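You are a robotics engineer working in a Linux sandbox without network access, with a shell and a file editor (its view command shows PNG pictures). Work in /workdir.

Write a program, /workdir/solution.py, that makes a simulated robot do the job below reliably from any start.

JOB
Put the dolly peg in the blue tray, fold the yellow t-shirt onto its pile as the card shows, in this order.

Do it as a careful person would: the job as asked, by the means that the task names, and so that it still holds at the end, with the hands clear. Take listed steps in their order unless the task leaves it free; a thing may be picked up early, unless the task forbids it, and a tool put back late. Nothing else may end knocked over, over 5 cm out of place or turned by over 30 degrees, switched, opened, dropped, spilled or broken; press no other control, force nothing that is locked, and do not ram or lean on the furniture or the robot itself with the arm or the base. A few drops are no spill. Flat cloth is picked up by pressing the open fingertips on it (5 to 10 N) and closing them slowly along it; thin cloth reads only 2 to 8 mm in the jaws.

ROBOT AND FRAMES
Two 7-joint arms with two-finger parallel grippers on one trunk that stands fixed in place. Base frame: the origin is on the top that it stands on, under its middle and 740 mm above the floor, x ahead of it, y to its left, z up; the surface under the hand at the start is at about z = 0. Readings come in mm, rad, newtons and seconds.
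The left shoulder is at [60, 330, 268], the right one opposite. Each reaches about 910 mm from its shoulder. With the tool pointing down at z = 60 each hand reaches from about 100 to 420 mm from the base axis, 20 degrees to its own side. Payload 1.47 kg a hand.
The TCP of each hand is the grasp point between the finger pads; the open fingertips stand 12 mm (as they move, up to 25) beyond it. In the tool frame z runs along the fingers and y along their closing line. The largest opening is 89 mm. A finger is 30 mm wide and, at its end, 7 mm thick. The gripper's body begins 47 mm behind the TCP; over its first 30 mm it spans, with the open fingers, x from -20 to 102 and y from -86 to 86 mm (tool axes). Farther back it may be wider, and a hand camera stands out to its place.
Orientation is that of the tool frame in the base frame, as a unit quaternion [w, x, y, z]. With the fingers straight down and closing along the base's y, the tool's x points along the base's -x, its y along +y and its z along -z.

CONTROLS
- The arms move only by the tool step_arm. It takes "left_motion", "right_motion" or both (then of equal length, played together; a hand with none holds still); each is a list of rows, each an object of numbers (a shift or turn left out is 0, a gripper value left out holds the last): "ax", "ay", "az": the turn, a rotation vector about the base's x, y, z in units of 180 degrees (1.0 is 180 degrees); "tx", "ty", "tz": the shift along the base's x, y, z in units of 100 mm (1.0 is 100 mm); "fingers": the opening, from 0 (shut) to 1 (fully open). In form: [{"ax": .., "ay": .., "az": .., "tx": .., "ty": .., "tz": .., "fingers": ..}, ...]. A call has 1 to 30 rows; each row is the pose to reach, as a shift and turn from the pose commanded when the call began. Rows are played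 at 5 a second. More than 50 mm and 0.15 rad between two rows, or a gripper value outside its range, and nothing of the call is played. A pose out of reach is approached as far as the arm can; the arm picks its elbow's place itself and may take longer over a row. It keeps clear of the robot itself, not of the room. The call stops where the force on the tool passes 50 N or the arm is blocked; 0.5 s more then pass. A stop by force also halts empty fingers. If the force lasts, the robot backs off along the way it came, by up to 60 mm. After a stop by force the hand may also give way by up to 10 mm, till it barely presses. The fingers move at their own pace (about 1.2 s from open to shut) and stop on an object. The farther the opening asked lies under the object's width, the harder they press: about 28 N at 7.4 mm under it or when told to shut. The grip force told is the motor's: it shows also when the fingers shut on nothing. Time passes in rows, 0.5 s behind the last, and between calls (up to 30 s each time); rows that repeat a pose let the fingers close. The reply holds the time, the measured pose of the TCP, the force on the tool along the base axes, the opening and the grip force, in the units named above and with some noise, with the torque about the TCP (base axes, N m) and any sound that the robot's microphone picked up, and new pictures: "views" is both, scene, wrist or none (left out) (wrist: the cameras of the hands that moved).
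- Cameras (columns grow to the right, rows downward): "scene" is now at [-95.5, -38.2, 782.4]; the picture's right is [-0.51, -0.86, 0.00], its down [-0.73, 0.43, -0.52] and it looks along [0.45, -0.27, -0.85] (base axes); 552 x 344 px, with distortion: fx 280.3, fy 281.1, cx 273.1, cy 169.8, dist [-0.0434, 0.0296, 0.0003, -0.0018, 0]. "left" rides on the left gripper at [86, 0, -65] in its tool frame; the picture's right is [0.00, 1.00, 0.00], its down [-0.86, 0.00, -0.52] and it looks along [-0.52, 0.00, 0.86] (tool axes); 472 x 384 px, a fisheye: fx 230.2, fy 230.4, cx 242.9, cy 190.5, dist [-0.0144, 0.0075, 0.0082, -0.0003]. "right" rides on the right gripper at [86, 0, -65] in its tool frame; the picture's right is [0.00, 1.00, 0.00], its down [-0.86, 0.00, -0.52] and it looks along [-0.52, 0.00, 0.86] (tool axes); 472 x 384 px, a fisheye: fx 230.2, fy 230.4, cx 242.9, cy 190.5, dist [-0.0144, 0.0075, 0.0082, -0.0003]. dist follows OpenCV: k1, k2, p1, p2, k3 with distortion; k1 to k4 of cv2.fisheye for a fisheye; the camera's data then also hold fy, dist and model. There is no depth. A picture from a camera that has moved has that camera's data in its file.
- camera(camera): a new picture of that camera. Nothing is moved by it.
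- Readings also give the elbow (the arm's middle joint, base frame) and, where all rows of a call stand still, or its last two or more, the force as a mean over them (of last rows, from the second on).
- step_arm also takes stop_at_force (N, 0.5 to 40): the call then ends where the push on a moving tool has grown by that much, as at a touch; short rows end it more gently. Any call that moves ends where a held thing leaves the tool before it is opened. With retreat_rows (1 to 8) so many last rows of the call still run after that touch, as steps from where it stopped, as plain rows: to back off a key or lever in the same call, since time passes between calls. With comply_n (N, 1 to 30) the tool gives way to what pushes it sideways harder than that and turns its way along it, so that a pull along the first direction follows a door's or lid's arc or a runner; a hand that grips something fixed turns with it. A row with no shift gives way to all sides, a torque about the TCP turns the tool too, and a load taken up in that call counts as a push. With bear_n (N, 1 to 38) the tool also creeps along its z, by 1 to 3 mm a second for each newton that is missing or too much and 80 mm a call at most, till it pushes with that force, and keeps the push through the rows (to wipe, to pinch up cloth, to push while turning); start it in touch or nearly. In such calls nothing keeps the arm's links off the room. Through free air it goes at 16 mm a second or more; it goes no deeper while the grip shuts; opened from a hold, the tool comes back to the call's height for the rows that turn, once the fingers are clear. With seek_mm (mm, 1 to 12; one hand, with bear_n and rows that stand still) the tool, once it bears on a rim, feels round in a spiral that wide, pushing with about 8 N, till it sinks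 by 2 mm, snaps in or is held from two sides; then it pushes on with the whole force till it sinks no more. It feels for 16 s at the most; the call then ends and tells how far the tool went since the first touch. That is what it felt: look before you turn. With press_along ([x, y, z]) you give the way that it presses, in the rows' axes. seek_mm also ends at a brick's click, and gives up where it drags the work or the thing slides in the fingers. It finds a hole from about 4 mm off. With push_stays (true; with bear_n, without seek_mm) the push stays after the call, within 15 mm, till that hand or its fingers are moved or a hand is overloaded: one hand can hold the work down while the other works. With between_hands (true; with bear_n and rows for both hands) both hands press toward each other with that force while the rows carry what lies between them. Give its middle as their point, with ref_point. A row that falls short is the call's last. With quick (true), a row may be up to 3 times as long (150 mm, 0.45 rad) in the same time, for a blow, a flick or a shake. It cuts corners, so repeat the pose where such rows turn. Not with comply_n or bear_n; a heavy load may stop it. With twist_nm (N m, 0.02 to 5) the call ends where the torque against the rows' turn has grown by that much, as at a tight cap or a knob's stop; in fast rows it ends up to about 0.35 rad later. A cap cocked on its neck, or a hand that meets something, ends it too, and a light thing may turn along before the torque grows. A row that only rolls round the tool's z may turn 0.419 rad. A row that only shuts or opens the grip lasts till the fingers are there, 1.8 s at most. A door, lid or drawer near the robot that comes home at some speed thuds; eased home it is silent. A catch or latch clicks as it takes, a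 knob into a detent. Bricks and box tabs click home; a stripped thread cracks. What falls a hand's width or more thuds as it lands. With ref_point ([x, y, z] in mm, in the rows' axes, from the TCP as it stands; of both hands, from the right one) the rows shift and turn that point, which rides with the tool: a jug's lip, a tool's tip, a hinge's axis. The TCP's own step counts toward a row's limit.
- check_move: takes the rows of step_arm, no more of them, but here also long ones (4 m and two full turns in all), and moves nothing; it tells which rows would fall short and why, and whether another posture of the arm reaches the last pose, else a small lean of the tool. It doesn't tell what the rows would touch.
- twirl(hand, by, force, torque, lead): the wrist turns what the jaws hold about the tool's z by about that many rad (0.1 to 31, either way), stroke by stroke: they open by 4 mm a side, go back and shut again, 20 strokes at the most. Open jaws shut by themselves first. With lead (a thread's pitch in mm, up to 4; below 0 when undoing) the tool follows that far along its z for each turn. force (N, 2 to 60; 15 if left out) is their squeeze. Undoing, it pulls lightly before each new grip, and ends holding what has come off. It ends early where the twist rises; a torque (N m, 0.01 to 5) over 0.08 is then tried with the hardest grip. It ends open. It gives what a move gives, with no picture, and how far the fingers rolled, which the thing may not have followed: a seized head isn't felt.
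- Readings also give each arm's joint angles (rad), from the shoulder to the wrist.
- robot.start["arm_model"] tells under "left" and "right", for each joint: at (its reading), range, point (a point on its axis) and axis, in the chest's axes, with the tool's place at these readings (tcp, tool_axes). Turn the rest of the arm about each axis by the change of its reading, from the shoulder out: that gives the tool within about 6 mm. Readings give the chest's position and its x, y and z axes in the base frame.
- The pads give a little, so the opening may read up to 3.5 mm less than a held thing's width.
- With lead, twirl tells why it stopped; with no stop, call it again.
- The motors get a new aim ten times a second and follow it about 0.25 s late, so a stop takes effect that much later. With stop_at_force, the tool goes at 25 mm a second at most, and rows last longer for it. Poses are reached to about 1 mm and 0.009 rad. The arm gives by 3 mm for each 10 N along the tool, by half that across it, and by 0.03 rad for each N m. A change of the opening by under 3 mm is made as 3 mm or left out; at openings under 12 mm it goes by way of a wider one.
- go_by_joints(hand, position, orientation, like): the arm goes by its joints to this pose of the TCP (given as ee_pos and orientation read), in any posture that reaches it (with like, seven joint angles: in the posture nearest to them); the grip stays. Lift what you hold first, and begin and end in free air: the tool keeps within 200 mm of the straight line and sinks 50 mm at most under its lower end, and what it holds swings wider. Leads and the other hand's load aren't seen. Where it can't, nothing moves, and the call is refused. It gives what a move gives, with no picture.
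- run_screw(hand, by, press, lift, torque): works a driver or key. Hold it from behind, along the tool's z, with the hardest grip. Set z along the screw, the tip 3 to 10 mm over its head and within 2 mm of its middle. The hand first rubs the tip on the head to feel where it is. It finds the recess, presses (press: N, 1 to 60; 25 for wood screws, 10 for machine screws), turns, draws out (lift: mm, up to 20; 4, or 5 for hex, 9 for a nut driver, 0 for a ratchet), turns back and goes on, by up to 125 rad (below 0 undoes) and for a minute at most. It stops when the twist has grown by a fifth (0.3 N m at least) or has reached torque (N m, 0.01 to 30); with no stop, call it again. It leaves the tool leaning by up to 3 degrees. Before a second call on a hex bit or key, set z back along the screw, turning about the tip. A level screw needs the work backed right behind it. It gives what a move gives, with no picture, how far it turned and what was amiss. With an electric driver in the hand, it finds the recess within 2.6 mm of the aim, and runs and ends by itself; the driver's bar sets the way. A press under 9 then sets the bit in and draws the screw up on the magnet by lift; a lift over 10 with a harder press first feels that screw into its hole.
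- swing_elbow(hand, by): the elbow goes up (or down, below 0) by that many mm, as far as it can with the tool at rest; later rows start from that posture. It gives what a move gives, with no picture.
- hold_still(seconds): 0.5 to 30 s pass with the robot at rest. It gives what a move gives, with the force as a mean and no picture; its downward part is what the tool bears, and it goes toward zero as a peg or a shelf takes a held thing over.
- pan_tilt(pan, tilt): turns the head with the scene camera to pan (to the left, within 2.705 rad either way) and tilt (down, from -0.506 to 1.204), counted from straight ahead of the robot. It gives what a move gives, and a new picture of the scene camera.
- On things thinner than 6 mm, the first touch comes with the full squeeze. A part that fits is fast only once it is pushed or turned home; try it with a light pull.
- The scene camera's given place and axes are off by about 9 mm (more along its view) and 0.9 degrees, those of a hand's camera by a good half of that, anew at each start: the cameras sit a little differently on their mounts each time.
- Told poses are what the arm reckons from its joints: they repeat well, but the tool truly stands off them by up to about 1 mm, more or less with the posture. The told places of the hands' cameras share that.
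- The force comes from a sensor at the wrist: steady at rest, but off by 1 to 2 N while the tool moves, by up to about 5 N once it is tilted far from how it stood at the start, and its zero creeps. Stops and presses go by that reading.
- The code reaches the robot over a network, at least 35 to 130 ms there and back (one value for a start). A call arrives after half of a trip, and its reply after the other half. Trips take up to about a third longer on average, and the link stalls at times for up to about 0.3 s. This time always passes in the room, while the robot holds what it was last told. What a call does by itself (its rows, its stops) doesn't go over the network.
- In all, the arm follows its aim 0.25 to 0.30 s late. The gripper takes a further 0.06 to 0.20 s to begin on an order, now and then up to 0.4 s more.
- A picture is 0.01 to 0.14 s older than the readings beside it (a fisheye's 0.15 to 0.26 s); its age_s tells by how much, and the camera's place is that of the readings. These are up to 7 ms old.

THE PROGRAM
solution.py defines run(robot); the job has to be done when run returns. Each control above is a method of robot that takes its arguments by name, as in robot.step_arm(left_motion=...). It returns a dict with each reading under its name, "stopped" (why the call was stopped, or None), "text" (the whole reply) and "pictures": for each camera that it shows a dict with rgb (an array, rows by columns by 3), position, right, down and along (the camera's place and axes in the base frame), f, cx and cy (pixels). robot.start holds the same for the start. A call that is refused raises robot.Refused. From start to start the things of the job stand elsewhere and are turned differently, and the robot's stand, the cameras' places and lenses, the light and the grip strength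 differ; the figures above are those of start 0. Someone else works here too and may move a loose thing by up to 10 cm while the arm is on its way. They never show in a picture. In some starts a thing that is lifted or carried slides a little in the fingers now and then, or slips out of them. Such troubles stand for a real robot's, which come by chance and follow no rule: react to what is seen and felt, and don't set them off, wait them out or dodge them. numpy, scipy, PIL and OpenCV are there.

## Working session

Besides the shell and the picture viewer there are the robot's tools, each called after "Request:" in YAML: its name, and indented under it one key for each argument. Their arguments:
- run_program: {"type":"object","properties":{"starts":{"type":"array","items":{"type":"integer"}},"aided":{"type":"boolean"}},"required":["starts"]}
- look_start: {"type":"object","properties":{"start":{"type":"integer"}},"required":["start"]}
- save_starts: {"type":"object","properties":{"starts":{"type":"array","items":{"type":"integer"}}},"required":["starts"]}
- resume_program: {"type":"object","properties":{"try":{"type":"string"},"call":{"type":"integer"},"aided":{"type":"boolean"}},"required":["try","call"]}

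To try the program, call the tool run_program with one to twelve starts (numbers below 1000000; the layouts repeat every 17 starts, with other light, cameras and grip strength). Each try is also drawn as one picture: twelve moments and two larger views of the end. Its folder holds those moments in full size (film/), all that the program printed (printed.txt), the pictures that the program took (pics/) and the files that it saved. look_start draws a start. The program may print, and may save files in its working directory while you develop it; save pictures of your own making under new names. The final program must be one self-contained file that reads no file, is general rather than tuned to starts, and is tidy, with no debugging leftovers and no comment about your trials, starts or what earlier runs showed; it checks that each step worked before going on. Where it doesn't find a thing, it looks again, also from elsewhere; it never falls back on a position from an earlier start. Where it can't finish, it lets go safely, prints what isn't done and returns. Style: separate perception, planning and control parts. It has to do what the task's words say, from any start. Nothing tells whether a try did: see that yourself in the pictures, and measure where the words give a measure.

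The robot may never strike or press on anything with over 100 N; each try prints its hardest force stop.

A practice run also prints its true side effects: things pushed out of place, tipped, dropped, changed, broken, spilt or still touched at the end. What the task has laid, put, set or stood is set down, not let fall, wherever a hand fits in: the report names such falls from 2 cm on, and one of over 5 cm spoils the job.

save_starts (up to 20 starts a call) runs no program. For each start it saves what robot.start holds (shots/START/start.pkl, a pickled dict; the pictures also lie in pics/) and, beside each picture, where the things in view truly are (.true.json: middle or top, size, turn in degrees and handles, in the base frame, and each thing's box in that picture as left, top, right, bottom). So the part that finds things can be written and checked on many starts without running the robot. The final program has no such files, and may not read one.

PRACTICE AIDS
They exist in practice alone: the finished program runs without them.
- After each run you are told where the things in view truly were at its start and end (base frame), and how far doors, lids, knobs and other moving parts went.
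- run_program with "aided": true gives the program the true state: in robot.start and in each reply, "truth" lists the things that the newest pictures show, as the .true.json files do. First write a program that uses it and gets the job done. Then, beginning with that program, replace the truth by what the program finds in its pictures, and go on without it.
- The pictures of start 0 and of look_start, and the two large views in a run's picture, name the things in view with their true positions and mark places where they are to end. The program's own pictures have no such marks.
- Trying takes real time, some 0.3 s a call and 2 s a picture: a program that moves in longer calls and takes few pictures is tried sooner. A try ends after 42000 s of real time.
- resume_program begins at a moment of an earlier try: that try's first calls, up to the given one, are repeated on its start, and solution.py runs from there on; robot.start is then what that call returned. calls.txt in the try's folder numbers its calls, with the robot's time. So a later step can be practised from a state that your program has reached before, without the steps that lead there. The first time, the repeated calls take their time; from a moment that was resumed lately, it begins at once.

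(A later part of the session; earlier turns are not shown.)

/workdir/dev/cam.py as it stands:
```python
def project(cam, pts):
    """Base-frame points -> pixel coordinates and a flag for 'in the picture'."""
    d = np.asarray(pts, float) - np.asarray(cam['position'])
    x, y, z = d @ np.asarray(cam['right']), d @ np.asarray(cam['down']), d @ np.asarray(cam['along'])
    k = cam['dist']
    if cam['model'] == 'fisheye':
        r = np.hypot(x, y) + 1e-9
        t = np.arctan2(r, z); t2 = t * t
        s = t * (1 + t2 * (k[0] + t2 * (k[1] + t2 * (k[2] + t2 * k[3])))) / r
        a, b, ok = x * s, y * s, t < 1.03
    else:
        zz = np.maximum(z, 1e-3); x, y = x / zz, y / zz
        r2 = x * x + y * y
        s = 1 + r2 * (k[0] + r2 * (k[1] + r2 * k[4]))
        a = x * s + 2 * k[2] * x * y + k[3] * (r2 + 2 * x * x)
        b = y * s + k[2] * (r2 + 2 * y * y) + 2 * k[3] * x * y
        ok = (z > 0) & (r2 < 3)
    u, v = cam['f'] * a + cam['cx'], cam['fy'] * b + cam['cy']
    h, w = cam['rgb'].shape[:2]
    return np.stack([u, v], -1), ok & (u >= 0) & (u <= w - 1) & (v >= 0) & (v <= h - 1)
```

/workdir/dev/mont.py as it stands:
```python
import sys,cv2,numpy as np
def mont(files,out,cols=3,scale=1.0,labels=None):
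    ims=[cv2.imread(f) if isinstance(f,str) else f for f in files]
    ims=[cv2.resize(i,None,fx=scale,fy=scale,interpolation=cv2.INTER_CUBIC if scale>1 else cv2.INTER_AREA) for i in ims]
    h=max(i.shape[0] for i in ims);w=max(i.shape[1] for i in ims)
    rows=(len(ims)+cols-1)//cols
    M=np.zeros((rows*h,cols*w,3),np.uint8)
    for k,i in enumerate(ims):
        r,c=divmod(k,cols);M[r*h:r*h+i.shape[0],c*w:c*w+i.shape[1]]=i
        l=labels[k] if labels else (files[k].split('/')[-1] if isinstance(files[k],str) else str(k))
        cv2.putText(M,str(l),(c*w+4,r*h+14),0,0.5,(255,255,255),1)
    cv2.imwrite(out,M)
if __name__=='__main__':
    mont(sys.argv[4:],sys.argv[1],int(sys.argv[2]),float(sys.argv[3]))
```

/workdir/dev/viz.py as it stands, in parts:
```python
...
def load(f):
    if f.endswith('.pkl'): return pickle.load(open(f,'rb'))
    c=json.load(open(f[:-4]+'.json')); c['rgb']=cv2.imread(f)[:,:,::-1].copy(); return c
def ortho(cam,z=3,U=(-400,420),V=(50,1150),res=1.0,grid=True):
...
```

Request:
run_program:
  starts: [0,2,3,7,4,8,9,12]
  aided: true

```text
start 0: the program ran to its end; ended at 136 s after 48 calls; force stops 0; side effects: none; picture: runs/007_start0/film.png
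truly, at the start (base frame, mm): dolly peg middle [642.0, -356.0, 8.0], turned -111.0 degrees; dolly tray top [206.0, 18.0, 4.0], turned 109.0 degrees; yellow t-shirt middle [377.0, -259.0, 2.0], its own corners (two of the hem, then the upper outer ends) [[659.0, -213.0, 2.0], [424.0, 22.0, 2.0], [118.0, -162.0, 3.0], [475.0, -519.0, 3.0]], the middle of its top edge [234.0, -402.0, 2.0], 100% lying open; folding card middle [363.0, -704.0, 133.0], turned 128.0 degrees; blue tray middle [206.0, 18.0, 15.0], turned 109.0 degrees; folded yellow t-shirt middle [725.0, -537.0, 31.0], turned 108.0 degrees; folded yellow t-shirt middle [733.0, -542.0, 10.0], turned 106.0 degrees
truly, at the end (base frame, mm): dolly peg middle [203.0, 18.0, 12.0], turned 19.0 degrees; dolly tray top [206.0, 18.0, 4.0], turned 109.0 degrees; yellow t-shirt middle [690.0, -560.0, 59.0], its own corners (two of the hem, then the upper outer ends) [[585.0, -587.0, 12.0], [670.0, -501.0, 62.0], [688.0, -641.0, 59.0], [671.0, -507.0, 75.0]], the middle of its top edge [617.0, -567.0, 59.0], 20% lying open; folded yellow t-shirt middle [738.0, -542.0, 31.0], turned 110.0 degrees; folded yellow t-shirt middle [735.0, -543.0, 10.0], turned 106.0 degrees; blue tray middle [206.0, 18.0, 15.0], turned 109.0 degrees; folding card middle [363.0, -704.0, 133.0], turned 128.0 degrees
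390, 1], [632, 423, 181], [720, 404, 253]] top 342.0 open 0.15
key t=48.6 real=731  l [307  15  35] F[0.2, 0.0, 1.5] w3.2 e[ -4 171 475] | r [685 -15  27] F[1.4, 0.8, 2.5] w4.0 e[ 431 -305  494]
   shirt [[287, 68, 14], [286, 226, 2], [626, 322, 1], [630, 151, 6], [718, 75, 3]] top 22.0 open 0.75
  !! left err 58.5 stopped in row 5 (right hand): the arm was blocked (forearm on something outside); the commanded pose is now the measured one
  !! right err 60.7 stopped in row 5 (right hand): the arm was blocked (forearm on something outside); the commanded pose is now the measured one
v1 t=55.5 real=829  
   shirt [[292, 69, 15], [287, 225, 2], [626, 322, 1], [631, 151, 6], [717, 75, 2]] top 21.0 open 0.74
axis 2.1594698414963927 [293.34038858  58.97784607   0.        ]
pinched t=69.9 real=1096  l [308 212  28] F[-1.7, -0.8, 7.7] w6.0 e[-23 259 513] | r [605 308  24] F[-0.6, -1.2, 6.9] w4.4 e[335  41 446]
side2 t=75.2 real=1272  l [309  75  28] F[0.0, 0.0, 2.1] w4.0 e[ 11 127 428] | r [612   0  32] F[1.4, -0.4, 2.1] w2.4 e[357 -93 537]
  !! left err 63.7 None
  !! right err 54.7 None
v2 t=82.0 real=1418  
   shirt [[292, 64, 10], [321, 134, 19], [629, 4, 23], [626, 132, 19], [715, 86, 2]] top 29.0 open 0.46
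pinched t=96.6 real=1744  r [307  62  27] F[1.3, -0.3, 5.5] w8.0 e[ 320 -216  561]
hem t=101.5 real=1927  l [200 330 173] F[-0.7, 0.5, 0.0] w35.2 e[-194  293  565] | r [701  72  36] F[0.8, -0.8, -0.1] w6.0 e[ 555 -180  369]
   shirt [[694, 73, 31], [598, 130, 27], [625, -1, 16], [621, 132, 16], [708, 87, 2]] top 56.0 open 0.23
v3 t=106.7 real=2052  
   shirt [[710, 75, 6], [598, 131, 27], [624, -2, 16], [620, 132, 17], [708, 87, 2]] top 54.0 open 0.23
pinched t=118.5 real=2405  r [675  85  35] F[-0.5, 0.9, 7.5] w10.0 e[ 451 -177  508]
hang t=125.1 real=2621  l [200 330 173] F[-0.6, 0.3, -0.1] w35.2 e[-194  293  565] | r [944 252 291] F[0.0, 0.0, -0.4] w8.8 e[518 -97 413]
   shirt [[967, 257, 270], [929, 277, 199], [1032, 209, 256], [936, 291, 212], [972, 278, 264]] top 314.0 open 0.09
laid t=129.4 real=2766  l [200 330 173] F[-0.6, 0.5, 0.0] w35.2 e[-194  293  565] | r [845  44  77] F[3.3, 0.8, 8.3] w9.2 e[ 499 -280  443]
   shirt [[860, 52, 54], [828, 118, 60], [940, 35, 57], [832, 114, 71], [861, 66, 67]] top 104.0 open 0.16
v4 t=134.3 real=2893  
   shirt [[829, -1, 12], [828, 120, 62], [940, 33, 59], [833, 116, 75], [837, 35, 59]] top 93.0 open 0.2
   shirt [[829, -1, 12], [828, 120, 62], [940, 33, 59], [833, 116, 75], [837, 35, 59]] top 93.0 open 0.2

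start 2: the program crashed; ended at 112 s after 30 calls; force stops 0; side effects: kid tee is still touched; picture: runs/007_start2/film.png
truly, at the start (base frame, mm): dolly peg middle [711.0, -318.0, 8.0], turned -131.0 degrees; dolly tray top [211.0, -72.0, 4.0], turned 130.0 degrees; yellow t-shirt middle [413.0, -294.0, 2.0], its own corners (two of the hem, then the upper outer ends) [[694.0, -248.0, 2.0], [459.0, -13.0, 2.0], [153.0, -197.0, 3.0], [510.0, -554.0, 3.0]], the middle of its top edge [269.0, -438.0, 2.0], 100% lying open; folding card middle [452.0, -780.0, 133.0], turned 129.0 degrees; blue tray middle [211.0, -72.0, 15.0], turned 130.0 degrees; folded yellow t-shirt middle [687.0, -603.0, 31.0], turned 130.0 degrees; folded yellow t-shirt middle [687.0, -601.0, 10.0], turned 127.0 degrees
truly, at the end (base frame, mm): dolly peg middle [211.0, -72.0, 12.0], turned 40.0 degrees; dolly tray top [211.0, -72.0, 4.0], turned 130.0 degrees; yellow t-shirt middle [494.0, -286.0, 12.0], its own corners (two of the hem, then the upper outer ends) [[323.0, -158.0, 5.0], [374.0, -155.0, 19.0], [487.0, -387.0, 30.0], [578.0, -283.0, 12.0]], the middle of its top edge [639.0, -416.0, 2.0], 42% lying open; blue tray middle [211.0, -72.0, 15.0], turned 130.0 degrees
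w 18 (right hand): the arm was blocked (forearm on something outside); the commanded pose is now the measured one l [331  73  71] F[0.5, -0.8, 0.9] w2.0 e[ -3 174 476] | r [710  55  63] F[-0.9, -0.6, -0.7] w4.0 e[ 462 -313  465]
      left hand out of reach, approached as far as the arm can: row 17 (row 17: the arm would meet the other arm; short by 14.0 mm and 0.0 rad)
   shirt [[332, 120, 23], [375, 289, 7], [659, 373, -10], [649, 206, 5], [751, 130, 4]] top 51.0 open 0.71
  !! left err 36.5 stopped in row 7 (right hand): the arm was blocked; the commanded pose is now the measured one
  !! right err 37.8 stopped in row 7 (right hand): the arm was blocked; the commanded pose is now the measured one
v1 t=59.4 real=914  
   shirt [[327, 121, 5], [374, 289, 2], [659, 373, -10], [647, 207, 5], [752, 132, 2]] top 36.0 open 0.75
axis 1.2653036016110173 [377.72508579 123.24715017   0.        ]
pinched t=78.2 real=1289  l [394 276  27] F[-0.4, -0.9, 6.6] w3.6 e[ 26 261 471] | r [636 364  20] F[4.7, 3.4, 6.5] w1.7 e[352  71 387]
  !! right err 9.8 None
side2 t=83.4 real=1442  l [393 139  28] F[0.6, -1.1, 1.8] w3.3 e[ 35 124 388] | r [641  60  29] F[-0.9, -1.4, -0.7] w1.3 e[364 -59 520]
v2 t=89.9 real=1522  
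   shirt [[332, 110, 5], [375, 149, 15], [614, 88, 28], [617, 210, 13], [753, 156, 2]] top 47.0 open 0.44
  !! right err 7.4 stopped in row 20 (right hand): the arm was blocked (forearm on something outside); the commanded pose is now the measured one
Traceback (most recent call last):
  File "solution.py", line 305, in run
    pinch(c, {h: tip(h, gp[h], grips[h][1] + ang, tlt[h], ang - 90) for h in grips}, {h: 36 for h in grips})
    ~~~~~^^^^^^^^^^^^^^^^^^^^^^^^^^^^^^^^^^^^^^^^^^^^^^^^^^^^^^^^^^^^^^^^^^^^^^^^^^^^^^^^^^^^^^^^^^^^^^^^^^^
  File "solution.py", line 201, in pinch
    c.play(rows, bear_n=f, press_along=[0, 0, -1])
    ~~~~~~^^^^^^^^^^^^^^^^^^^^^^^^^^^^^^^^^^^^^^^^
  File "solution.py", line 41, in play
    s.r = s.robot.step_arm(**a, **kw)
          ~~~~~~~~~~~~~~~~^^^^^^^^^^^
Refused: the controller broke the call off; the robot may have moved

start 3: the program crashed; ended at 16 s after 9 calls; force stops 0; side effects: dolly peg was dropped, not set down; dolly peg was let fall 7 cm into its place; picture: runs/007_start3/film.png
truly, at the start (base frame, mm): dolly peg middle [622.0, -398.0, 8.0], turned -128.0 degrees; dolly tray top [297.0, 28.0, 4.0], turned 142.0 degrees; yellow t-shirt middle [413.0, -294.0, 2.0], its own corners (two of the hem, then the upper outer ends) [[694.0, -248.0, 2.0], [459.0, -13.0, 2.0], [153.0, -197.0, 3.0], [510.0, -554.0, 3.0]], the middle of its top edge [269.0, -438.0, 2.0], 100% lying open; blue tray middle [297.0, 28.0, 15.0], turned 142.0 degrees; folded yellow t-shirt middle [735.0, -554.0, 31.0], turned 130.0 degrees; folding card middle [478.0, -796.0, 133.0], turned 123.0 degrees; folded yellow t-shirt middle [735.0, -552.0, 10.0], turned 127.0 degrees
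truly, at the end (base frame, mm): dolly peg middle [477.0, -206.0, 12.0], turned 154.0 degrees; dolly tray top [297.0, 28.0, 4.0], turned 142.0 degrees; yellow t-shirt middle [413.0, -294.0, 2.0], its own corners (two of the hem, then the upper outer ends) [[694.0, -248.0, 2.0], [459.0, -13.0, 2.0], [153.0, -197.0, 3.0], [510.0, -554.0, 3.0]], the middle of its top edge [269.0, -438.0, 2.0], 100% lying open; blue tray middle [297.0, 28.0, 15.0], turned 142.0 degrees; folded yellow t-shirt middle [735.0, -554.0, 31.0], turned 130.0 degrees
   shirt [[666, 315, 2], [334, 315, 2], [247, -31, 3], [752, -31, 3], [500, -120, 2]] top 8.0 open 1.0
  !! right err 301.0 None
peg t=13.2 real=38  r [481 190  98] F[-0.2, -0.1, -0.1] w15.7 e[ 88  37 305]
      right hand out of reach, approached as far as the arm can: row 14 (row 14: joint 7 at its end (1 is at the shoulder); short by 14.0 mm and 0.087 rad)
  !! right err 126.1 None
R 1 pile [911.46064095 127.98632739  31.        ] 265.0
Traceback (most recent call last):
  File "solution.py", line 243, in run
    jump(c, L, 'left', *lean('left', (430, 300, 150), 180))
    ~~~~^^^^^^^^^^^^^^^^^^^^^^^^^^^^^^^^^^^^^^^^^^^^^^^^^^^
  File "solution.py", line 137, in jump
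    c.r = c.robot.go_by_joints(hand=h, position=[float(v) for v in pos], orientation=[float(x[i]) for i in (3, 0, 1, 2)], like=[float(v) for v in best[1]])
          ~~~~~~~~~~~~~~~~~~~~^^^^^^^^^^^^^^^^^^^^^^^^^^^^^^^^^^^^^^^^^^^^^^^^^^^^^^^^^^^^^^^^^^^^^^^^^^^^^^^^^^^^^^^^^^^^^^^^^^^^^^^^^^^^^^^^^^^^^^^^^^^^^
Refused: it found no way there; nothing moved

start 7: the program ran to its end; ended at 125 s after 49 calls; force stops 0; side effects: none; picture: runs/007_start7/film.png
truly, at the start (base frame, mm): dolly peg middle [662.0, -327.0, 8.0], turned -173.0 degrees; dolly tray top [266.0, 59.0, 4.0], turned 153.0 degrees; yellow t-shirt middle [377.0, -259.0, 2.0], its own corners (two of the hem, then the upper outer ends) [[659.0, -213.0, 2.0], [424.0, 23.0, 2.0], [118.0, -162.0, 3.0], [475.0, -519.0, 3.0]], the middle of its top edge [234.0, -402.0, 2.0], 100% lying open; blue tray middle [266.0, 59.0, 15.0], turned 153.0 degrees; folding card middle [360.0, -714.0, 133.0], turned 143.0 degrees; folded yellow t-shirt middle [746.0, -534.0, 31.0], turned 161.0 degrees; folded yellow t-shirt middle [748.0, -531.0, 10.0], turned 159.0 degrees
truly, at the end (base frame, mm): dolly peg middle [265.0, 59.0, 12.0], turned -117.0 degrees; dolly tray top [266.0, 59.0, 4.0], turned 153.0 degrees; yellow t-shirt middle [733.0, -457.0, 49.0], its own corners (two of the hem, then the upper outer ends) [[600.0, -383.0, 7.0], [594.0, -386.0, 21.0], [763.0, -573.0, 50.0], [755.0, -514.0, 77.0]], the middle of its top edge [716.0, -433.0, 56.0], 28% lying open; blue tray middle [266.0, 59.0, 15.0], turned 153.0 degrees; folded yellow t-shirt middle [746.0, -534.0, 31.0], turned 161.0 degrees; folded yellow t-shirt middle [748.0, -531.0, 10.0], turned 159.0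 degrees
right hand): the arm was blocked (forearm on something outside); the commanded pose is now the measured one
  !! right err 227.6 stopped in row 2 (right hand): the arm was blocked (forearm on something outside); the commanded pose is now the measured one
pinched t=88.0 real=1315  l [202 325 110] F[0.1, 0.2, 0.1] w0.0 e[-155  291  563] | r [480  25 144] F[0.4, -0.1, 0.5] w0.0 e[ 289 -319  536]
  !! left err 314.6 stopped in row 4 (right hand): the arm was blocked (forearm on something outside); the commanded pose is now the measured one
  !! right err 98.9 stopped in row 4 (right hand): the arm was blocked (forearm on something outside); the commanded pose is now the measured one
hem t=89.2 real=1320 stopped in row 4 (right hand): the arm was blocked (forearm on something outside); the commanded pose is now the measured one l [227 277 103] F[-2.1, -2.3, -0.1] w0.0 e[-126  272  558] | r [442  18 126] F[0.0, -0.1, 0.4] w0.0 e[ 281 -337  528]
   shirt [[293, 71, 10], [314, 130, 33], [630, 16, 26], [626, 153, 17], [716, 93, 2]] top 38.0 open 0.46
  !! left err 34.0 stopped in row 7 (right hand): the arm was blocked (forearm on something outside); the commanded pose is now the measured one
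  !! right err 36.3 stopped in row 7 (right hand): the arm was blocked (forearm on something outside); the commanded pose is now the measured one
v3 t=96.3 real=1344  
   shirt [[293, 71, 10], [314, 130, 33], [630, 16, 26], [626, 153, 17], [716, 93, 2]] top 38.0 open 0.46
pinched t=110.9 real=1698  r [683  92  30] F[-0.8, 1.5, 7.0] w4.5 e[355 -20 498]
hang t=116.7 real=1895  l [200 330 174] F[0.2, 0.1, 0.0] w36.1 e[-196  306  564] | r [837 273 292] F[0.2, -0.2, 0.4] w3.9 e[436  -3 434]
   shirt [[695, 153, 7], [694, 147, 21], [908, 276, 234], [832, 296, 219], [759, 310, 177]] top 289.0 open 0.23
  !! right err 128.8 None
laid t=119.7 real=2056  l [200 331 174] F[0.2, 0.1, 0.0] w36.1 e[-196  306  564] | r [904 142 164] F[0.1, 0.0, 0.1] w3.9 e[500  -7 335]
      right hand out of reach, approached as far as the arm can: row 11 (row 11: joint 1 at its end (1 is at the shoulder); short by 17.0 mm and 0.035 rad)
   shirt [[695, 153, 7], [693, 147, 21], [976, 165, 99], [892, 190, 109], [808, 194, 77]] top 158.0 open 0.26
  !! right err 60.2 None
v4 t=123.6 real=2197  
   shirt [[695, 153, 7], [693, 147, 21], [945, 134, 50], [897, 170, 77], [812, 200, 56]] top 101.0 open 0.28
   shirt [[695, 153, 7], [693, 147, 21], [945, 134, 50], [897, 170, 77], [812, 200, 56]] top 101.0 open 0.28

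start 4: the program ran to its end; ended at 132 s after 49 calls; force stops 0; side effects: none; picture: runs/007_start4/film.png
truly, at the start (base frame, mm): dolly peg middle [665.0, -393.0, 8.0], turned -126.0 degrees; dolly tray top [212.0, -28.0, 4.0], turned 141.0 degrees; yellow t-shirt middle [413.0, -294.0, 2.0], its own corners (two of the hem, then the upper outer ends) [[694.0, -248.0, 2.0], [459.0, -13.0, 2.0], [153.0, -197.0, 3.0], [510.0, -554.0, 3.0]], the middle of its top edge [269.0, -438.0, 2.0], 100% lying open; folding card middle [465.0, -758.0, 133.0], turned 134.0 degrees; blue tray middle [212.0, -28.0, 15.0], turned 141.0 degrees
truly, at the end (base frame, mm): dolly peg middle [211.0, -28.0, 12.0], turned 51.0 degrees; dolly tray top [212.0, -28.0, 4.0], turned 141.0 degrees; yellow t-shirt middle [797.0, -452.0, 51.0], its own corners (two of the hem, then the upper outer ends) [[766.0, -608.0, 43.0], [743.0, -570.0, 68.0], [879.0, -353.0, -24.0], [805.0, -332.0, 31.0]], the middle of its top edge [781.0, -355.0, 2.0], 26% lying open; folded yellow t-shirt middle [797.0, -512.0, 31.0], turned 135.0 degrees; folded yellow t-shirt middle [800.0, -513.0, 10.0], turned 133.0 degrees; blue tray middle [212.0, -28.0, 15.0], turned 141.0 degrees; folding card middle [465.0, -758.0, 133.0], turned 134.0 degrees
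 top 449.0 open 0.22
  !! left err 75.9 None
  !! right err 62.4 None
key t=50.6 real=751  l [332  53  68] F[0.3, 0.0, 0.1] w1.9 e[ 80 247 388] | r [637  -5 112] F[0.2, 0.4, 0.0] w2.4 e[ 316 -171  562]
      left hand out of reach, approached as far as the arm can: row 21 (row 21: the arm would meet the other arm; short by 10.0 mm and 0.0 rad)
   shirt [[320, 69, 35], [337, 303, 2], [601, 365, -81], [652, 3, 82], [713, 202, 2]] top 96.0 open 0.82
key t=54.2 real=854  l [332  89  37] F[1.0, -0.5, 0.8] w1.9 e[ 82 276 386] | r [639 251  36] F[-1.6, 0.3, 2.1] w2.4 e[407 -32 483]
v1 t=60.0 real=919  
   shirt [[326, 103, 6], [334, 301, 2], [595, 357, -93], [653, 260, 13], [717, 219, 2]] top 46.0 open 0.64
axis 13.115313713665739 [372.12883617 138.85043319   0.        ]
pinched t=74.1 real=1186  l [356 291  27] F[-0.5, 1.3, 7.6] w5.1 e[ -9 496 350] | r [577 341  27] F[-0.7, -0.2, 6.8] w4.8 e[378  19 453]
side2 t=78.0 real=1280  l [385 158  29] F[0.3, -0.2, 1.3] w3.5 e[ 99 252 330] | r [603 210  30] F[0.1, 0.2, 0.6] w4.5 e[ 431 -112  509]
  !! right err 8.0 None
v2 t=83.5 real=1350  
   shirt [[327, 95, 6], [368, 157, 11], [593, 312, 2], [650, 255, 12], [718, 223, 2]] top 55.0 open 0.45
pinched t=93.6 real=1557  r [387 145  30] F[1.1, -0.5, 7.1] w4.5 e[ 308 -131  558]
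hem t=98.3 real=1733  l [198 331 170] F[0.1, 0.0, 0.1] w35.5 e[-177  532  418] | r [701 212  40] F[-0.1, 0.1, 1.0] w4.0 e[522 -44 347]
   shirt [[660, 165, 32], [685, 226, 25], [591, 313, 3], [648, 256, 10], [718, 223, 2]] top 63.0 open 0.2
  !! right err 39.2 None
v3 t=103.5 real=1885  
   shirt [[665, 166, 32], [721, 224, 22], [591, 313, 2], [647, 257, 11], [717, 222, 2]] top 64.0 open 0.21
pinched t=114.4 real=2293  r [691 217  38] F[0.1, 0.2, 6.8] w8.0 e[438 -53 476]
hang t=120.8 real=2527  l [198 331 170] F[0.0, 0.1, 0.1] w35.5 e[-177  532  419] | r [912 334 290] F[0.0, -0.2, -0.3] w7.2 e[486 -45 419]
   shirt [[958, 308, 294], [927, 349, 273], [829, 400, -46], [793, 332, 39], [803, 303, 2]] top 310.0 open 0.19
laid t=125.0 real=2671  l [198 331 170] F[0.1, 0.1, 0.1] w35.5 e[-177  532  419] | r [924 102  74] F[2.4, 2.2, 5.1] w7.7 e[ 545 -165  391]
   shirt [[971, 112, 43], [926, 117, 53], [873, 375, -18], [803, 334, 32], [803, 301, 2]] top 101.0 open 0.26
v4 t=130.3 real=2793  
   shirt [[972, 112, 43], [928, 122, 68], [871, 372, -24], [804, 334, 31], [803, 301, 2]] top 101.0 open 0.26
   shirt [[972, 112, 43], [928, 122, 68], [871, 372, -24], [804, 334, 31], [803, 301, 2]] top 101.0 open 0.26

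start 8: the program crashed; ended at 16 s after 9 calls; force stops 0; side effects: dolly peg was dropped, not set down; dolly peg was let fall 7 cm into its place; picture: runs/007_start8/film.png
truly, at the start (base frame, mm): dolly peg middle [634.0, -295.0, 8.0], turned 58.0 degrees; dolly tray top [236.0, -4.0, 4.0], turned 171.0 degrees; yellow t-shirt middle [377.0, -259.0, 2.0], its own corners (two of the hem, then the upper outer ends) [[659.0, -213.0, 2.0], [424.0, 22.0, 2.0], [118.0, -162.0, 3.0], [475.0, -519.0, 3.0]], the middle of its top edge [234.0, -402.0, 2.0], 100% lying open; folding card middle [358.0, -735.0, 133.0], turned 129.0 degrees; blue tray middle [236.0, -4.0, 15.0], turned 171.0 degrees; folded yellow t-shirt middle [682.0, -572.0, 31.0], turned 137.0 degrees; folded yellow t-shirt middle [685.0, -573.0, 10.0], turned 134.0 degrees
truly, at the end (base frame, mm): dolly peg middle [427.0, -148.0, 12.0], turned -26.0 degrees; dolly tray top [236.0, -4.0, 4.0], turned 171.0 degrees; yellow t-shirt middle [377.0, -259.0, 2.0], its own corners (two of the hem, then the upper outer ends) [[659.0, -213.0, 2.0], [423.0, 22.0, 3.0], [118.0, -161.0, 3.0], [475.0, -519.0, 3.0]], the middle of its top edge [234.0, -402.0, 2.0], 100% lying open; blue tray middle [236.0, -4.0, 15.0], turned 171.0 degrees
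   shirt [[617, 315, 2], [284, 315, 2], [198, -31, 3], [703, -31, 3], [450, -119, 2]] top 8.0 open 1.0
  !! right err 250.6 None
peg t=12.6 real=34  r [409 201  98] F[0.0, 0.1, -0.2] w15.5 e[ 50   2 246]
      right hand out of reach, approached as far as the arm can: row 14 (row 14: joint 7 at its end (1 is at the shoulder); short by 18.0 mm and 0.105 rad)
  !! right err 168.1 None
S 2 pile [886.71190361  77.78174593  31.        ] 272.0
Traceback (most recent call last):
  File "solution.py", line 243, in run
    jump(c, L, 'left', *lean('left', (430, 300, 150), 180))
    ~~~~^^^^^^^^^^^^^^^^^^^^^^^^^^^^^^^^^^^^^^^^^^^^^^^^^^^
  File "solution.py", line 137, in jump
    c.r = c.robot.go_by_joints(hand=h, position=[float(v) for v in pos], orientation=[float(x[i]) for i in (3, 0, 1, 2)], like=[float(v) for v in best[1]])
          ~~~~~~~~~~~~~~~~~~~~^^^^^^^^^^^^^^^^^^^^^^^^^^^^^^^^^^^^^^^^^^^^^^^^^^^^^^^^^^^^^^^^^^^^^^^^^^^^^^^^^^^^^^^^^^^^^^^^^^^^^^^^^^^^^^^^^^^^^^^^^^^^^
Refused: it found no way there; nothing moved

start 9: the program ran to its end; ended at 120 s after 48 calls; force stops 0; side effects: none; picture: runs/007_start9/film.png
truly, at the start (base frame, mm): dolly peg middle [630.0, -435.0, 8.0], turned -126.0 degrees; dolly tray top [198.0, -33.0, 4.0], turned 161.0 degrees; yellow t-shirt middle [413.0, -294.0, 2.0], its own corners (two of the hem, then the upper outer ends) [[694.0, -248.0, 2.0], [459.0, -13.0, 2.0], [153.0, -197.0, 3.0], [510.0, -554.0, 3.0]], the middle of its top edge [269.0, -438.0, 2.0], 100% lying open; folding card middle [429.0, -807.0, 133.0], turned 131.0 degrees; folded yellow t-shirt middle [739.0, -597.0, 31.0], turned 111.0 degrees; blue tray middle [198.0, -33.0, 15.0], turned 161.0 degrees; folded yellow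 t-shirt middle [746.0, -602.0, 10.0], turned 108.0 degrees
truly, at the end (base frame, mm): dolly peg middle [443.0, -121.0, 8.0], turned -143.0 degrees; dolly tray top [198.0, -33.0, 4.0], turned 161.0 degrees; yellow t-shirt middle [725.0, -501.0, 35.0], its own corners (two of the hem, then the upper outer ends) [[869.0, -599.0, 19.0], [669.0, -634.0, 67.0], [678.0, -521.0, 11.0], [727.0, -395.0, 16.0]], the middle of its top edge [674.0, -457.0, 2.0], 31% lying open; folded yellow t-shirt middle [737.0, -598.0, 31.0], turned 111.0 degrees; folded yellow t-shirt middle [744.0, -603.0, 10.0], turned 108.0 degrees; blue tray middle [198.0, -33.0, 15.0], turned 161.0 degrees; folding card middle [429.0, -807.0, 133.0], turned 131.0 degrees
 now the measured one l [331  71  70] F[0.6, -0.6, 0.4] w3.2 e[ -4 170 474] | r [711  53  65] F[-0.5, 0.0, 0.4] w3.2 e[ 461 -313  467]
      left hand out of reach, approached as far as the arm can: row 17 (row 17: the arm would meet the other arm; short by 13.0 mm and 0.0 rad)
   shirt [[313, 114, 11], [308, 258, 2], [637, 367, -4], [654, 199, 6], [741, 124, 2]] top 55.0 open 0.68
  !! left err 28.4 stopped in row 7 (right hand): the arm was blocked; the commanded pose is now the measured one
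  !! right err 33.1 stopped in row 7 (right hand): the arm was blocked; the commanded pose is now the measured one
v1 t=49.9 real=801  
   shirt [[319, 97, 19], [308, 257, 2], [637, 367, -3], [654, 199, 7], [740, 124, 2]] top 25.0 open 0.74
axis 4.346168572824974 [320.87840641  91.86421921   0.        ]
pinched t=59.9 real=993  l [326 247  26] F[-0.7, -0.5, 8.1] w3.2 e[-16 250 507] | r [615 353  27] F[-1.2, -1.0, 6.9] w2.3 e[335  65 408]
side2 t=64.4 real=1118  l [336 108  29] F[0.0, -0.8, 2.0] w3.2 e[ 13 117 417] | r [636  45  33] F[-0.3, 0.0, 0.4] w2.3 e[366 -66 523]
v2 t=70.6 real=1192  
   shirt [[322, 80, 16], [320, 108, 16], [639, 66, 22], [655, 187, 17], [740, 124, 2]] top 38.0 open 0.45
pinched t=84.7 real=1472  r [334  94  30] F[1.6, -0.8, 7.1] w7.2 e[ 303 -181  564]
hem t=89.5 real=1619  l [199 332 170] F[0.2, -0.1, 0.0] w35.3 e[-192  307  564] | r [725 122  37] F[-0.8, 0.7, -0.5] w3.6 e[498   2 310]
   shirt [[718, 117, 30], [719, 138, 31], [641, 59, 13], [652, 187, 17], [736, 125, 2]] top 69.0 open 0.23
  !! right err 61.9 None
v3 t=94.5 real=1742  
   shirt [[725, 115, 4], [728, 139, 4], [639, 58, 12], [651, 187, 17], [737, 124, 2]] top 64.0 open 0.24
pinched t=105.1 real=2000  r [720 124  34] F[-0.2, 0.0, 6.5] w2.9 e[298 104 234]
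hang t=110.8 real=2279  l [199 332 170] F[0.0, -0.2, -0.2] w35.3 e[-192  307  564] | r [989 224 290] F[0.0, -0.4, -0.2] w2.3 e[478  17 334]
   shirt [[1048, 246, 56], [1020, 252, 259], [848, 114, 12], [794, 235, 20], [800, 153, 2]] top 280.0 open 0.23
laid t=115.0 real=2417  l [199 332 170] F[0.1, -0.3, -0.1] w35.3 e[-192  307  564] | r [903   8  70] F[0.8, 0.0, 0.9] w2.3 e[454  47 290]
   shirt [[1039, 194, 21], [914, 26, 60], [848, 112, 11], [793, 235, 17], [800, 153, 2]] top 80.0 open 0.31
v4 t=119.2 real=2488  
   shirt [[1038, 191, 19], [921, 25, 67], [848, 111, 11], [793, 235, 16], [800, 153, 2]] top 80.0 open 0.31
   shirt [[1038, 191, 19], [921, 25, 67], [848, 111, 11], [793, 235, 16], [800, 153, 2]] top 80.0 open 0.31

start 12: the program ran to its end; ended at 134 s after 49 calls; force stops 0; side effects: none; picture: runs/007_start12/film.png
truly, at the start (base frame, mm): dolly peg middle [639.0, -313.0, 8.0], turned -111.0 degrees; dolly tray top [217.0, 12.0, 4.0], turned 113.0 degrees; yellow t-shirt middle [377.0, -259.0, 2.0], its own corners (two of the hem, then the upper outer ends) [[659.0, -213.0, 2.0], [424.0, 22.0, 2.0], [118.0, -162.0, 3.0], [475.0, -519.0, 3.0]], the middle of its top edge [234.0, -402.0, 2.0], 100% lying open; folding card middle [316.0, -659.0, 133.0], turned 134.0 degrees; blue tray middle [217.0, 12.0, 15.0], turned 113.0 degrees; folded yellow t-shirt middle [698.0, -562.0, 31.0], turned 147.0 degrees
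truly, at the end (base frame, mm): dolly peg middle [216.0, 12.0, 12.0], turned 24.0 degrees; dolly tray top [217.0, 12.0, 4.0], turned 113.0 degrees; yellow t-shirt middle [698.0, -491.0, 49.0], its own corners (two of the hem, then the upper outer ends) [[668.0, -645.0, 51.0], [643.0, -623.0, 78.0], [783.0, -415.0, 4.0], [716.0, -376.0, 33.0]], the middle of its top edge [730.0, -395.0, 2.0], 27% lying open; folded yellow t-shirt middle [698.0, -562.0, 31.0], turned 147.0 degrees; blue tray middle [217.0, 12.0, 15.0], turned 113.0 degrees; folded yellow t-shirt middle [705.0, -568.0, 10.0], turned 144.0 degrees; folding card middle [316.0, -659.0, 133.0], turned 134.0 degrees
8], [600, 454, -32], [639, 425, 439], [702, 442, 206]] top 447.0 open 0.22
  !! left err 57.0 None
  !! right err 55.1 None
key t=45.4 real=693  l [307  36  61] F[-0.1, -0.1, -0.1] w2.4 e[-13 162 477] | r [612 -30 101] F[-0.1, 0.3, -0.4] w2.4 e[ 294 -184  565]
      left hand out of reach, approached as far as the arm can: row 22 (row 22: the arm would meet the other arm; short by 7.0 mm and 0.0 rad)
   shirt [[301, 54, 27], [315, 283, 2], [570, 369, -53], [629, -23, 72], [689, 177, 2]] top 89.0 open 0.85
key t=49.4 real=819  l [307  73  35] F[0.9, -0.2, 0.3] w2.4 e[ -8 173 479] | r [614 225  34] F[-1.5, 0.2, 0.6] w2.4 e[406 -57 500]
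v1 t=55.6 real=921  
   shirt [[313, 88, 9], [313, 279, 2], [569, 368, -55], [619, 230, 5], [692, 185, 2]] top 32.0 open 0.67
axis 11.19869257820272 [344.7803838 115.7607803   0.       ]
pinched t=69.9 real=1166  l [335 271  27] F[-1.0, 0.1, 7.1] w4.3 e[ -8 259 502] | r [549 353  27] F[0.2, 0.7, 7.0] w1.9 e[389  10 456]
side2 t=74.1 real=1262  l [358 133  28] F[-0.5, 0.2, 0.5] w2.9 e[ 34 129 397] | r [587 138  30] F[-0.2, -1.0, 1.6] w1.7 e[ 403 -136  531]
v2 t=80.3 real=1332  
   shirt [[315, 78, 10], [340, 139, 13], [559, 193, 37], [616, 226, 11], [694, 182, 2]] top 48.0 open 0.44
pinched t=93.6 real=1628  r [357 119  29] F[-0.1, -0.3, 7.1] w6.7 e[ 274 -148  563]
hem t=99.2 real=1817  l [198 330 169] F[-0.2, -0.1, -0.1] w35.5 e[-195  303  564] | r [679 179  37] F[0.4, -1.4, 0.7] w2.9 e[527 -50 344]
   shirt [[636, 149, 33], [655, 204, 28], [566, 198, 24], [612, 226, 5], [689, 180, 2]] top 80.0 open 0.21
v3 t=105.2 real=1952  
   shirt [[634, 148, 33], [680, 201, 29], [565, 199, 25], [612, 226, 5], [689, 180, 2]] top 79.0 open 0.21
pinched t=116.5 real=2363  r [662 172  37] F[-1.0, 0.0, 6.7] w7.2 e[418 -80 505]
hang t=121.7 real=2523  l [198 329 169] F[0.0, 0.0, 0.0] w35.5 e[-195  303  564] | r [854 233 292] F[-0.2, 0.5, -0.1] w6.5 e[470 -62 453]
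   shirt [[884, 238, 263], [839, 246, 280], [725, 257, 52], [745, 235, 32], [781, 239, 4]] top 301.0 open 0.14
laid t=126.1 real=2673  l [198 330 170] F[-0.2, -0.2, -0.1] w35.5 e[-195  303  564] | r [911  -1  74] F[0.3, 2.2, 6.4] w6.7 e[ 534 -192  417]
   shirt [[931, 18, 47], [892, 13, 72], [848, 260, 7], [771, 240, 34], [795, 237, 2]] top 85.0 open 0.26
v4 t=132.3 real=2796  
   shirt [[928, 16, 51], [895, 14, 78], [847, 260, 4], [772, 240, 33], [795, 237, 2]] top 87.0 open 0.27
   shirt [[928, 16, 51], [895, 14, 78], [847, 260, 4], [772, 240, 33], [795, 237, 2]] top 87.0 open 0.27
```

```bash
cd /workdir/dev; ls ../runs; cut -c1-230 ../runs/007_start0/printed.txt | head -16; echo; grep -h -n "peg\|!!\|reach" ../runs/007_start9/printed.txt | cut -c1-220 | head; python3 -c "
from viz import *
ims=[];lab=[]
for s in (0,7,9,12):
    for n in ('v1','v2','v3'):
        ims.append(ortho(load(f'../runs/007_start{s}/{n}.pkl'),U=(-60,380),V=(230,850),res=1.0)); lab.append(f'{s} {n}')
mont(ims,'m1.png',3,1,lab)
"
```

```text
002_start1
003_start0
004_start0
005_start0
006_start0
006_start2
007_start0
007_start12
007_start2
007_start3
007_start4
007_start7
007_start8
007_start9
   shirt [[617, 315, 2], [284, 315, 2], [198, -31, 3], [703, -31, 3], [450, -119, 2]] top 8.0 open 1.0
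peg t=14.7 real=44  r [132 158  33] F[0.0, 0.4, -0.2] w15.6 e[ 262 -109  554]
R 1 pile [892.36875786 132.93607486  31.        ] 243.0
pinched t=38.0 real=406  l [554 301  29] F[-2.1, -1.2, 7.4] w3.2 e[ 94 289 351] | r [541 -82  28] F[0.8, -0.5, 7.1] w4.8 e[ 290 -190  565]
  !! left err 9.8 None
key t=43.8 real=575  l [306 419 348] F[0.7, -1.1, 0.3] w3.2 e[-110  288  554] | r [681 399 354] F[-0.5, 1.3, 0.4] w4.0 e[404 -18 474]
   shirt [[287, 454, 293], [293, 412, 85], [635, 390, 1], [632, 423, 181], [720, 404, 253]] top 342.0 open 0.15
key t=48.6 real=731  l [307  15  35] F[0.2, 0.0, 1.5] w3.2 e[ -4 171 475] | r [685 -15  27] F[1.4, 0.8, 2.5] w4.0 e[ 431 -305  494]
   shirt [[287, 68, 14], [286, 226, 2], [626, 322, 1], [630, 151, 6], [718, 75, 3]] top 22.0 open 0.75
  !! left err 58.5 stopped in row 5 (right hand): the arm was blocked (forearm on something outside); the commanded pose is now the measured one
  !! right err 60.7 stopped in row 5 (right hand): the arm was blocked (forearm on something outside); the commanded pose is now the measured one
v1 t=55.5 real=829  
   shirt [[292, 69, 15], [287, 225, 2], [626, 322, 1], [631, 151, 6], [717, 75, 2]] top 21.0 open 0.74
axis 2.1594698414963927 [293.34038858  58.97784607   0.        ]
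pinched t=69.9 real=1096  l [308 212  28] F[-1.7, -0.8, 7.7] w6.0 e[-23 259 513] | r [605 308  24] F[-0.6, -1.2, 6.9] w4.4 e[335  41 446]
side2 t=75.2 real=1272  l [309  75  28] F[0.0, 0.0, 2.1] w4.0 e[ 11 127 428] | r [612   0  32] F[1.4, -0.4, 2.1] w2.4 e[357 -93 537]

2:  !! right err 288.2 stopped in row 15 (right hand): the arm was blocked; the commanded pose is now the measured one
3:peg t=12.8 real=32 stopped in row 15 (right hand): the arm was blocked; the commanded pose is now the measured one r [443 128 101] F[0.1, -0.3, 0.0] w15.7 e[ 39 -14 303]
4:      right hand out of reach, approached as far as the arm can: row 14 (row 14: the arm would meet the robot's body; short by 11.0 mm and 0.052 rad)
5:  !! right err 109.7 stopped in row 2 (right hand): the arm was blocked; the commanded pose is now the measured one
8:  !! left err 8.2 None
11:  !! left err 69.1 stopped in row 18 (right hand): the arm was blocked (forearm on something outside); the commanded pose is now the measured one
12:  !! right err 76.3 stopped in row 18 (right hand): the arm was blocked (forearm on something outside); the commanded pose is now the measured one
14:      left hand out of reach, approached as far as the arm can: row 17 (row 17: the arm would meet the other arm; short by 13.0 mm and 0.0 rad)
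16:  !! left err 28.4 stopped in row 7 (right hand): the arm was blocked; the commanded pose is now the measured one
17:  !! right err 33.1 stopped in row 7 (right hand): the arm was blocked; the commanded pose is now the measured one
```

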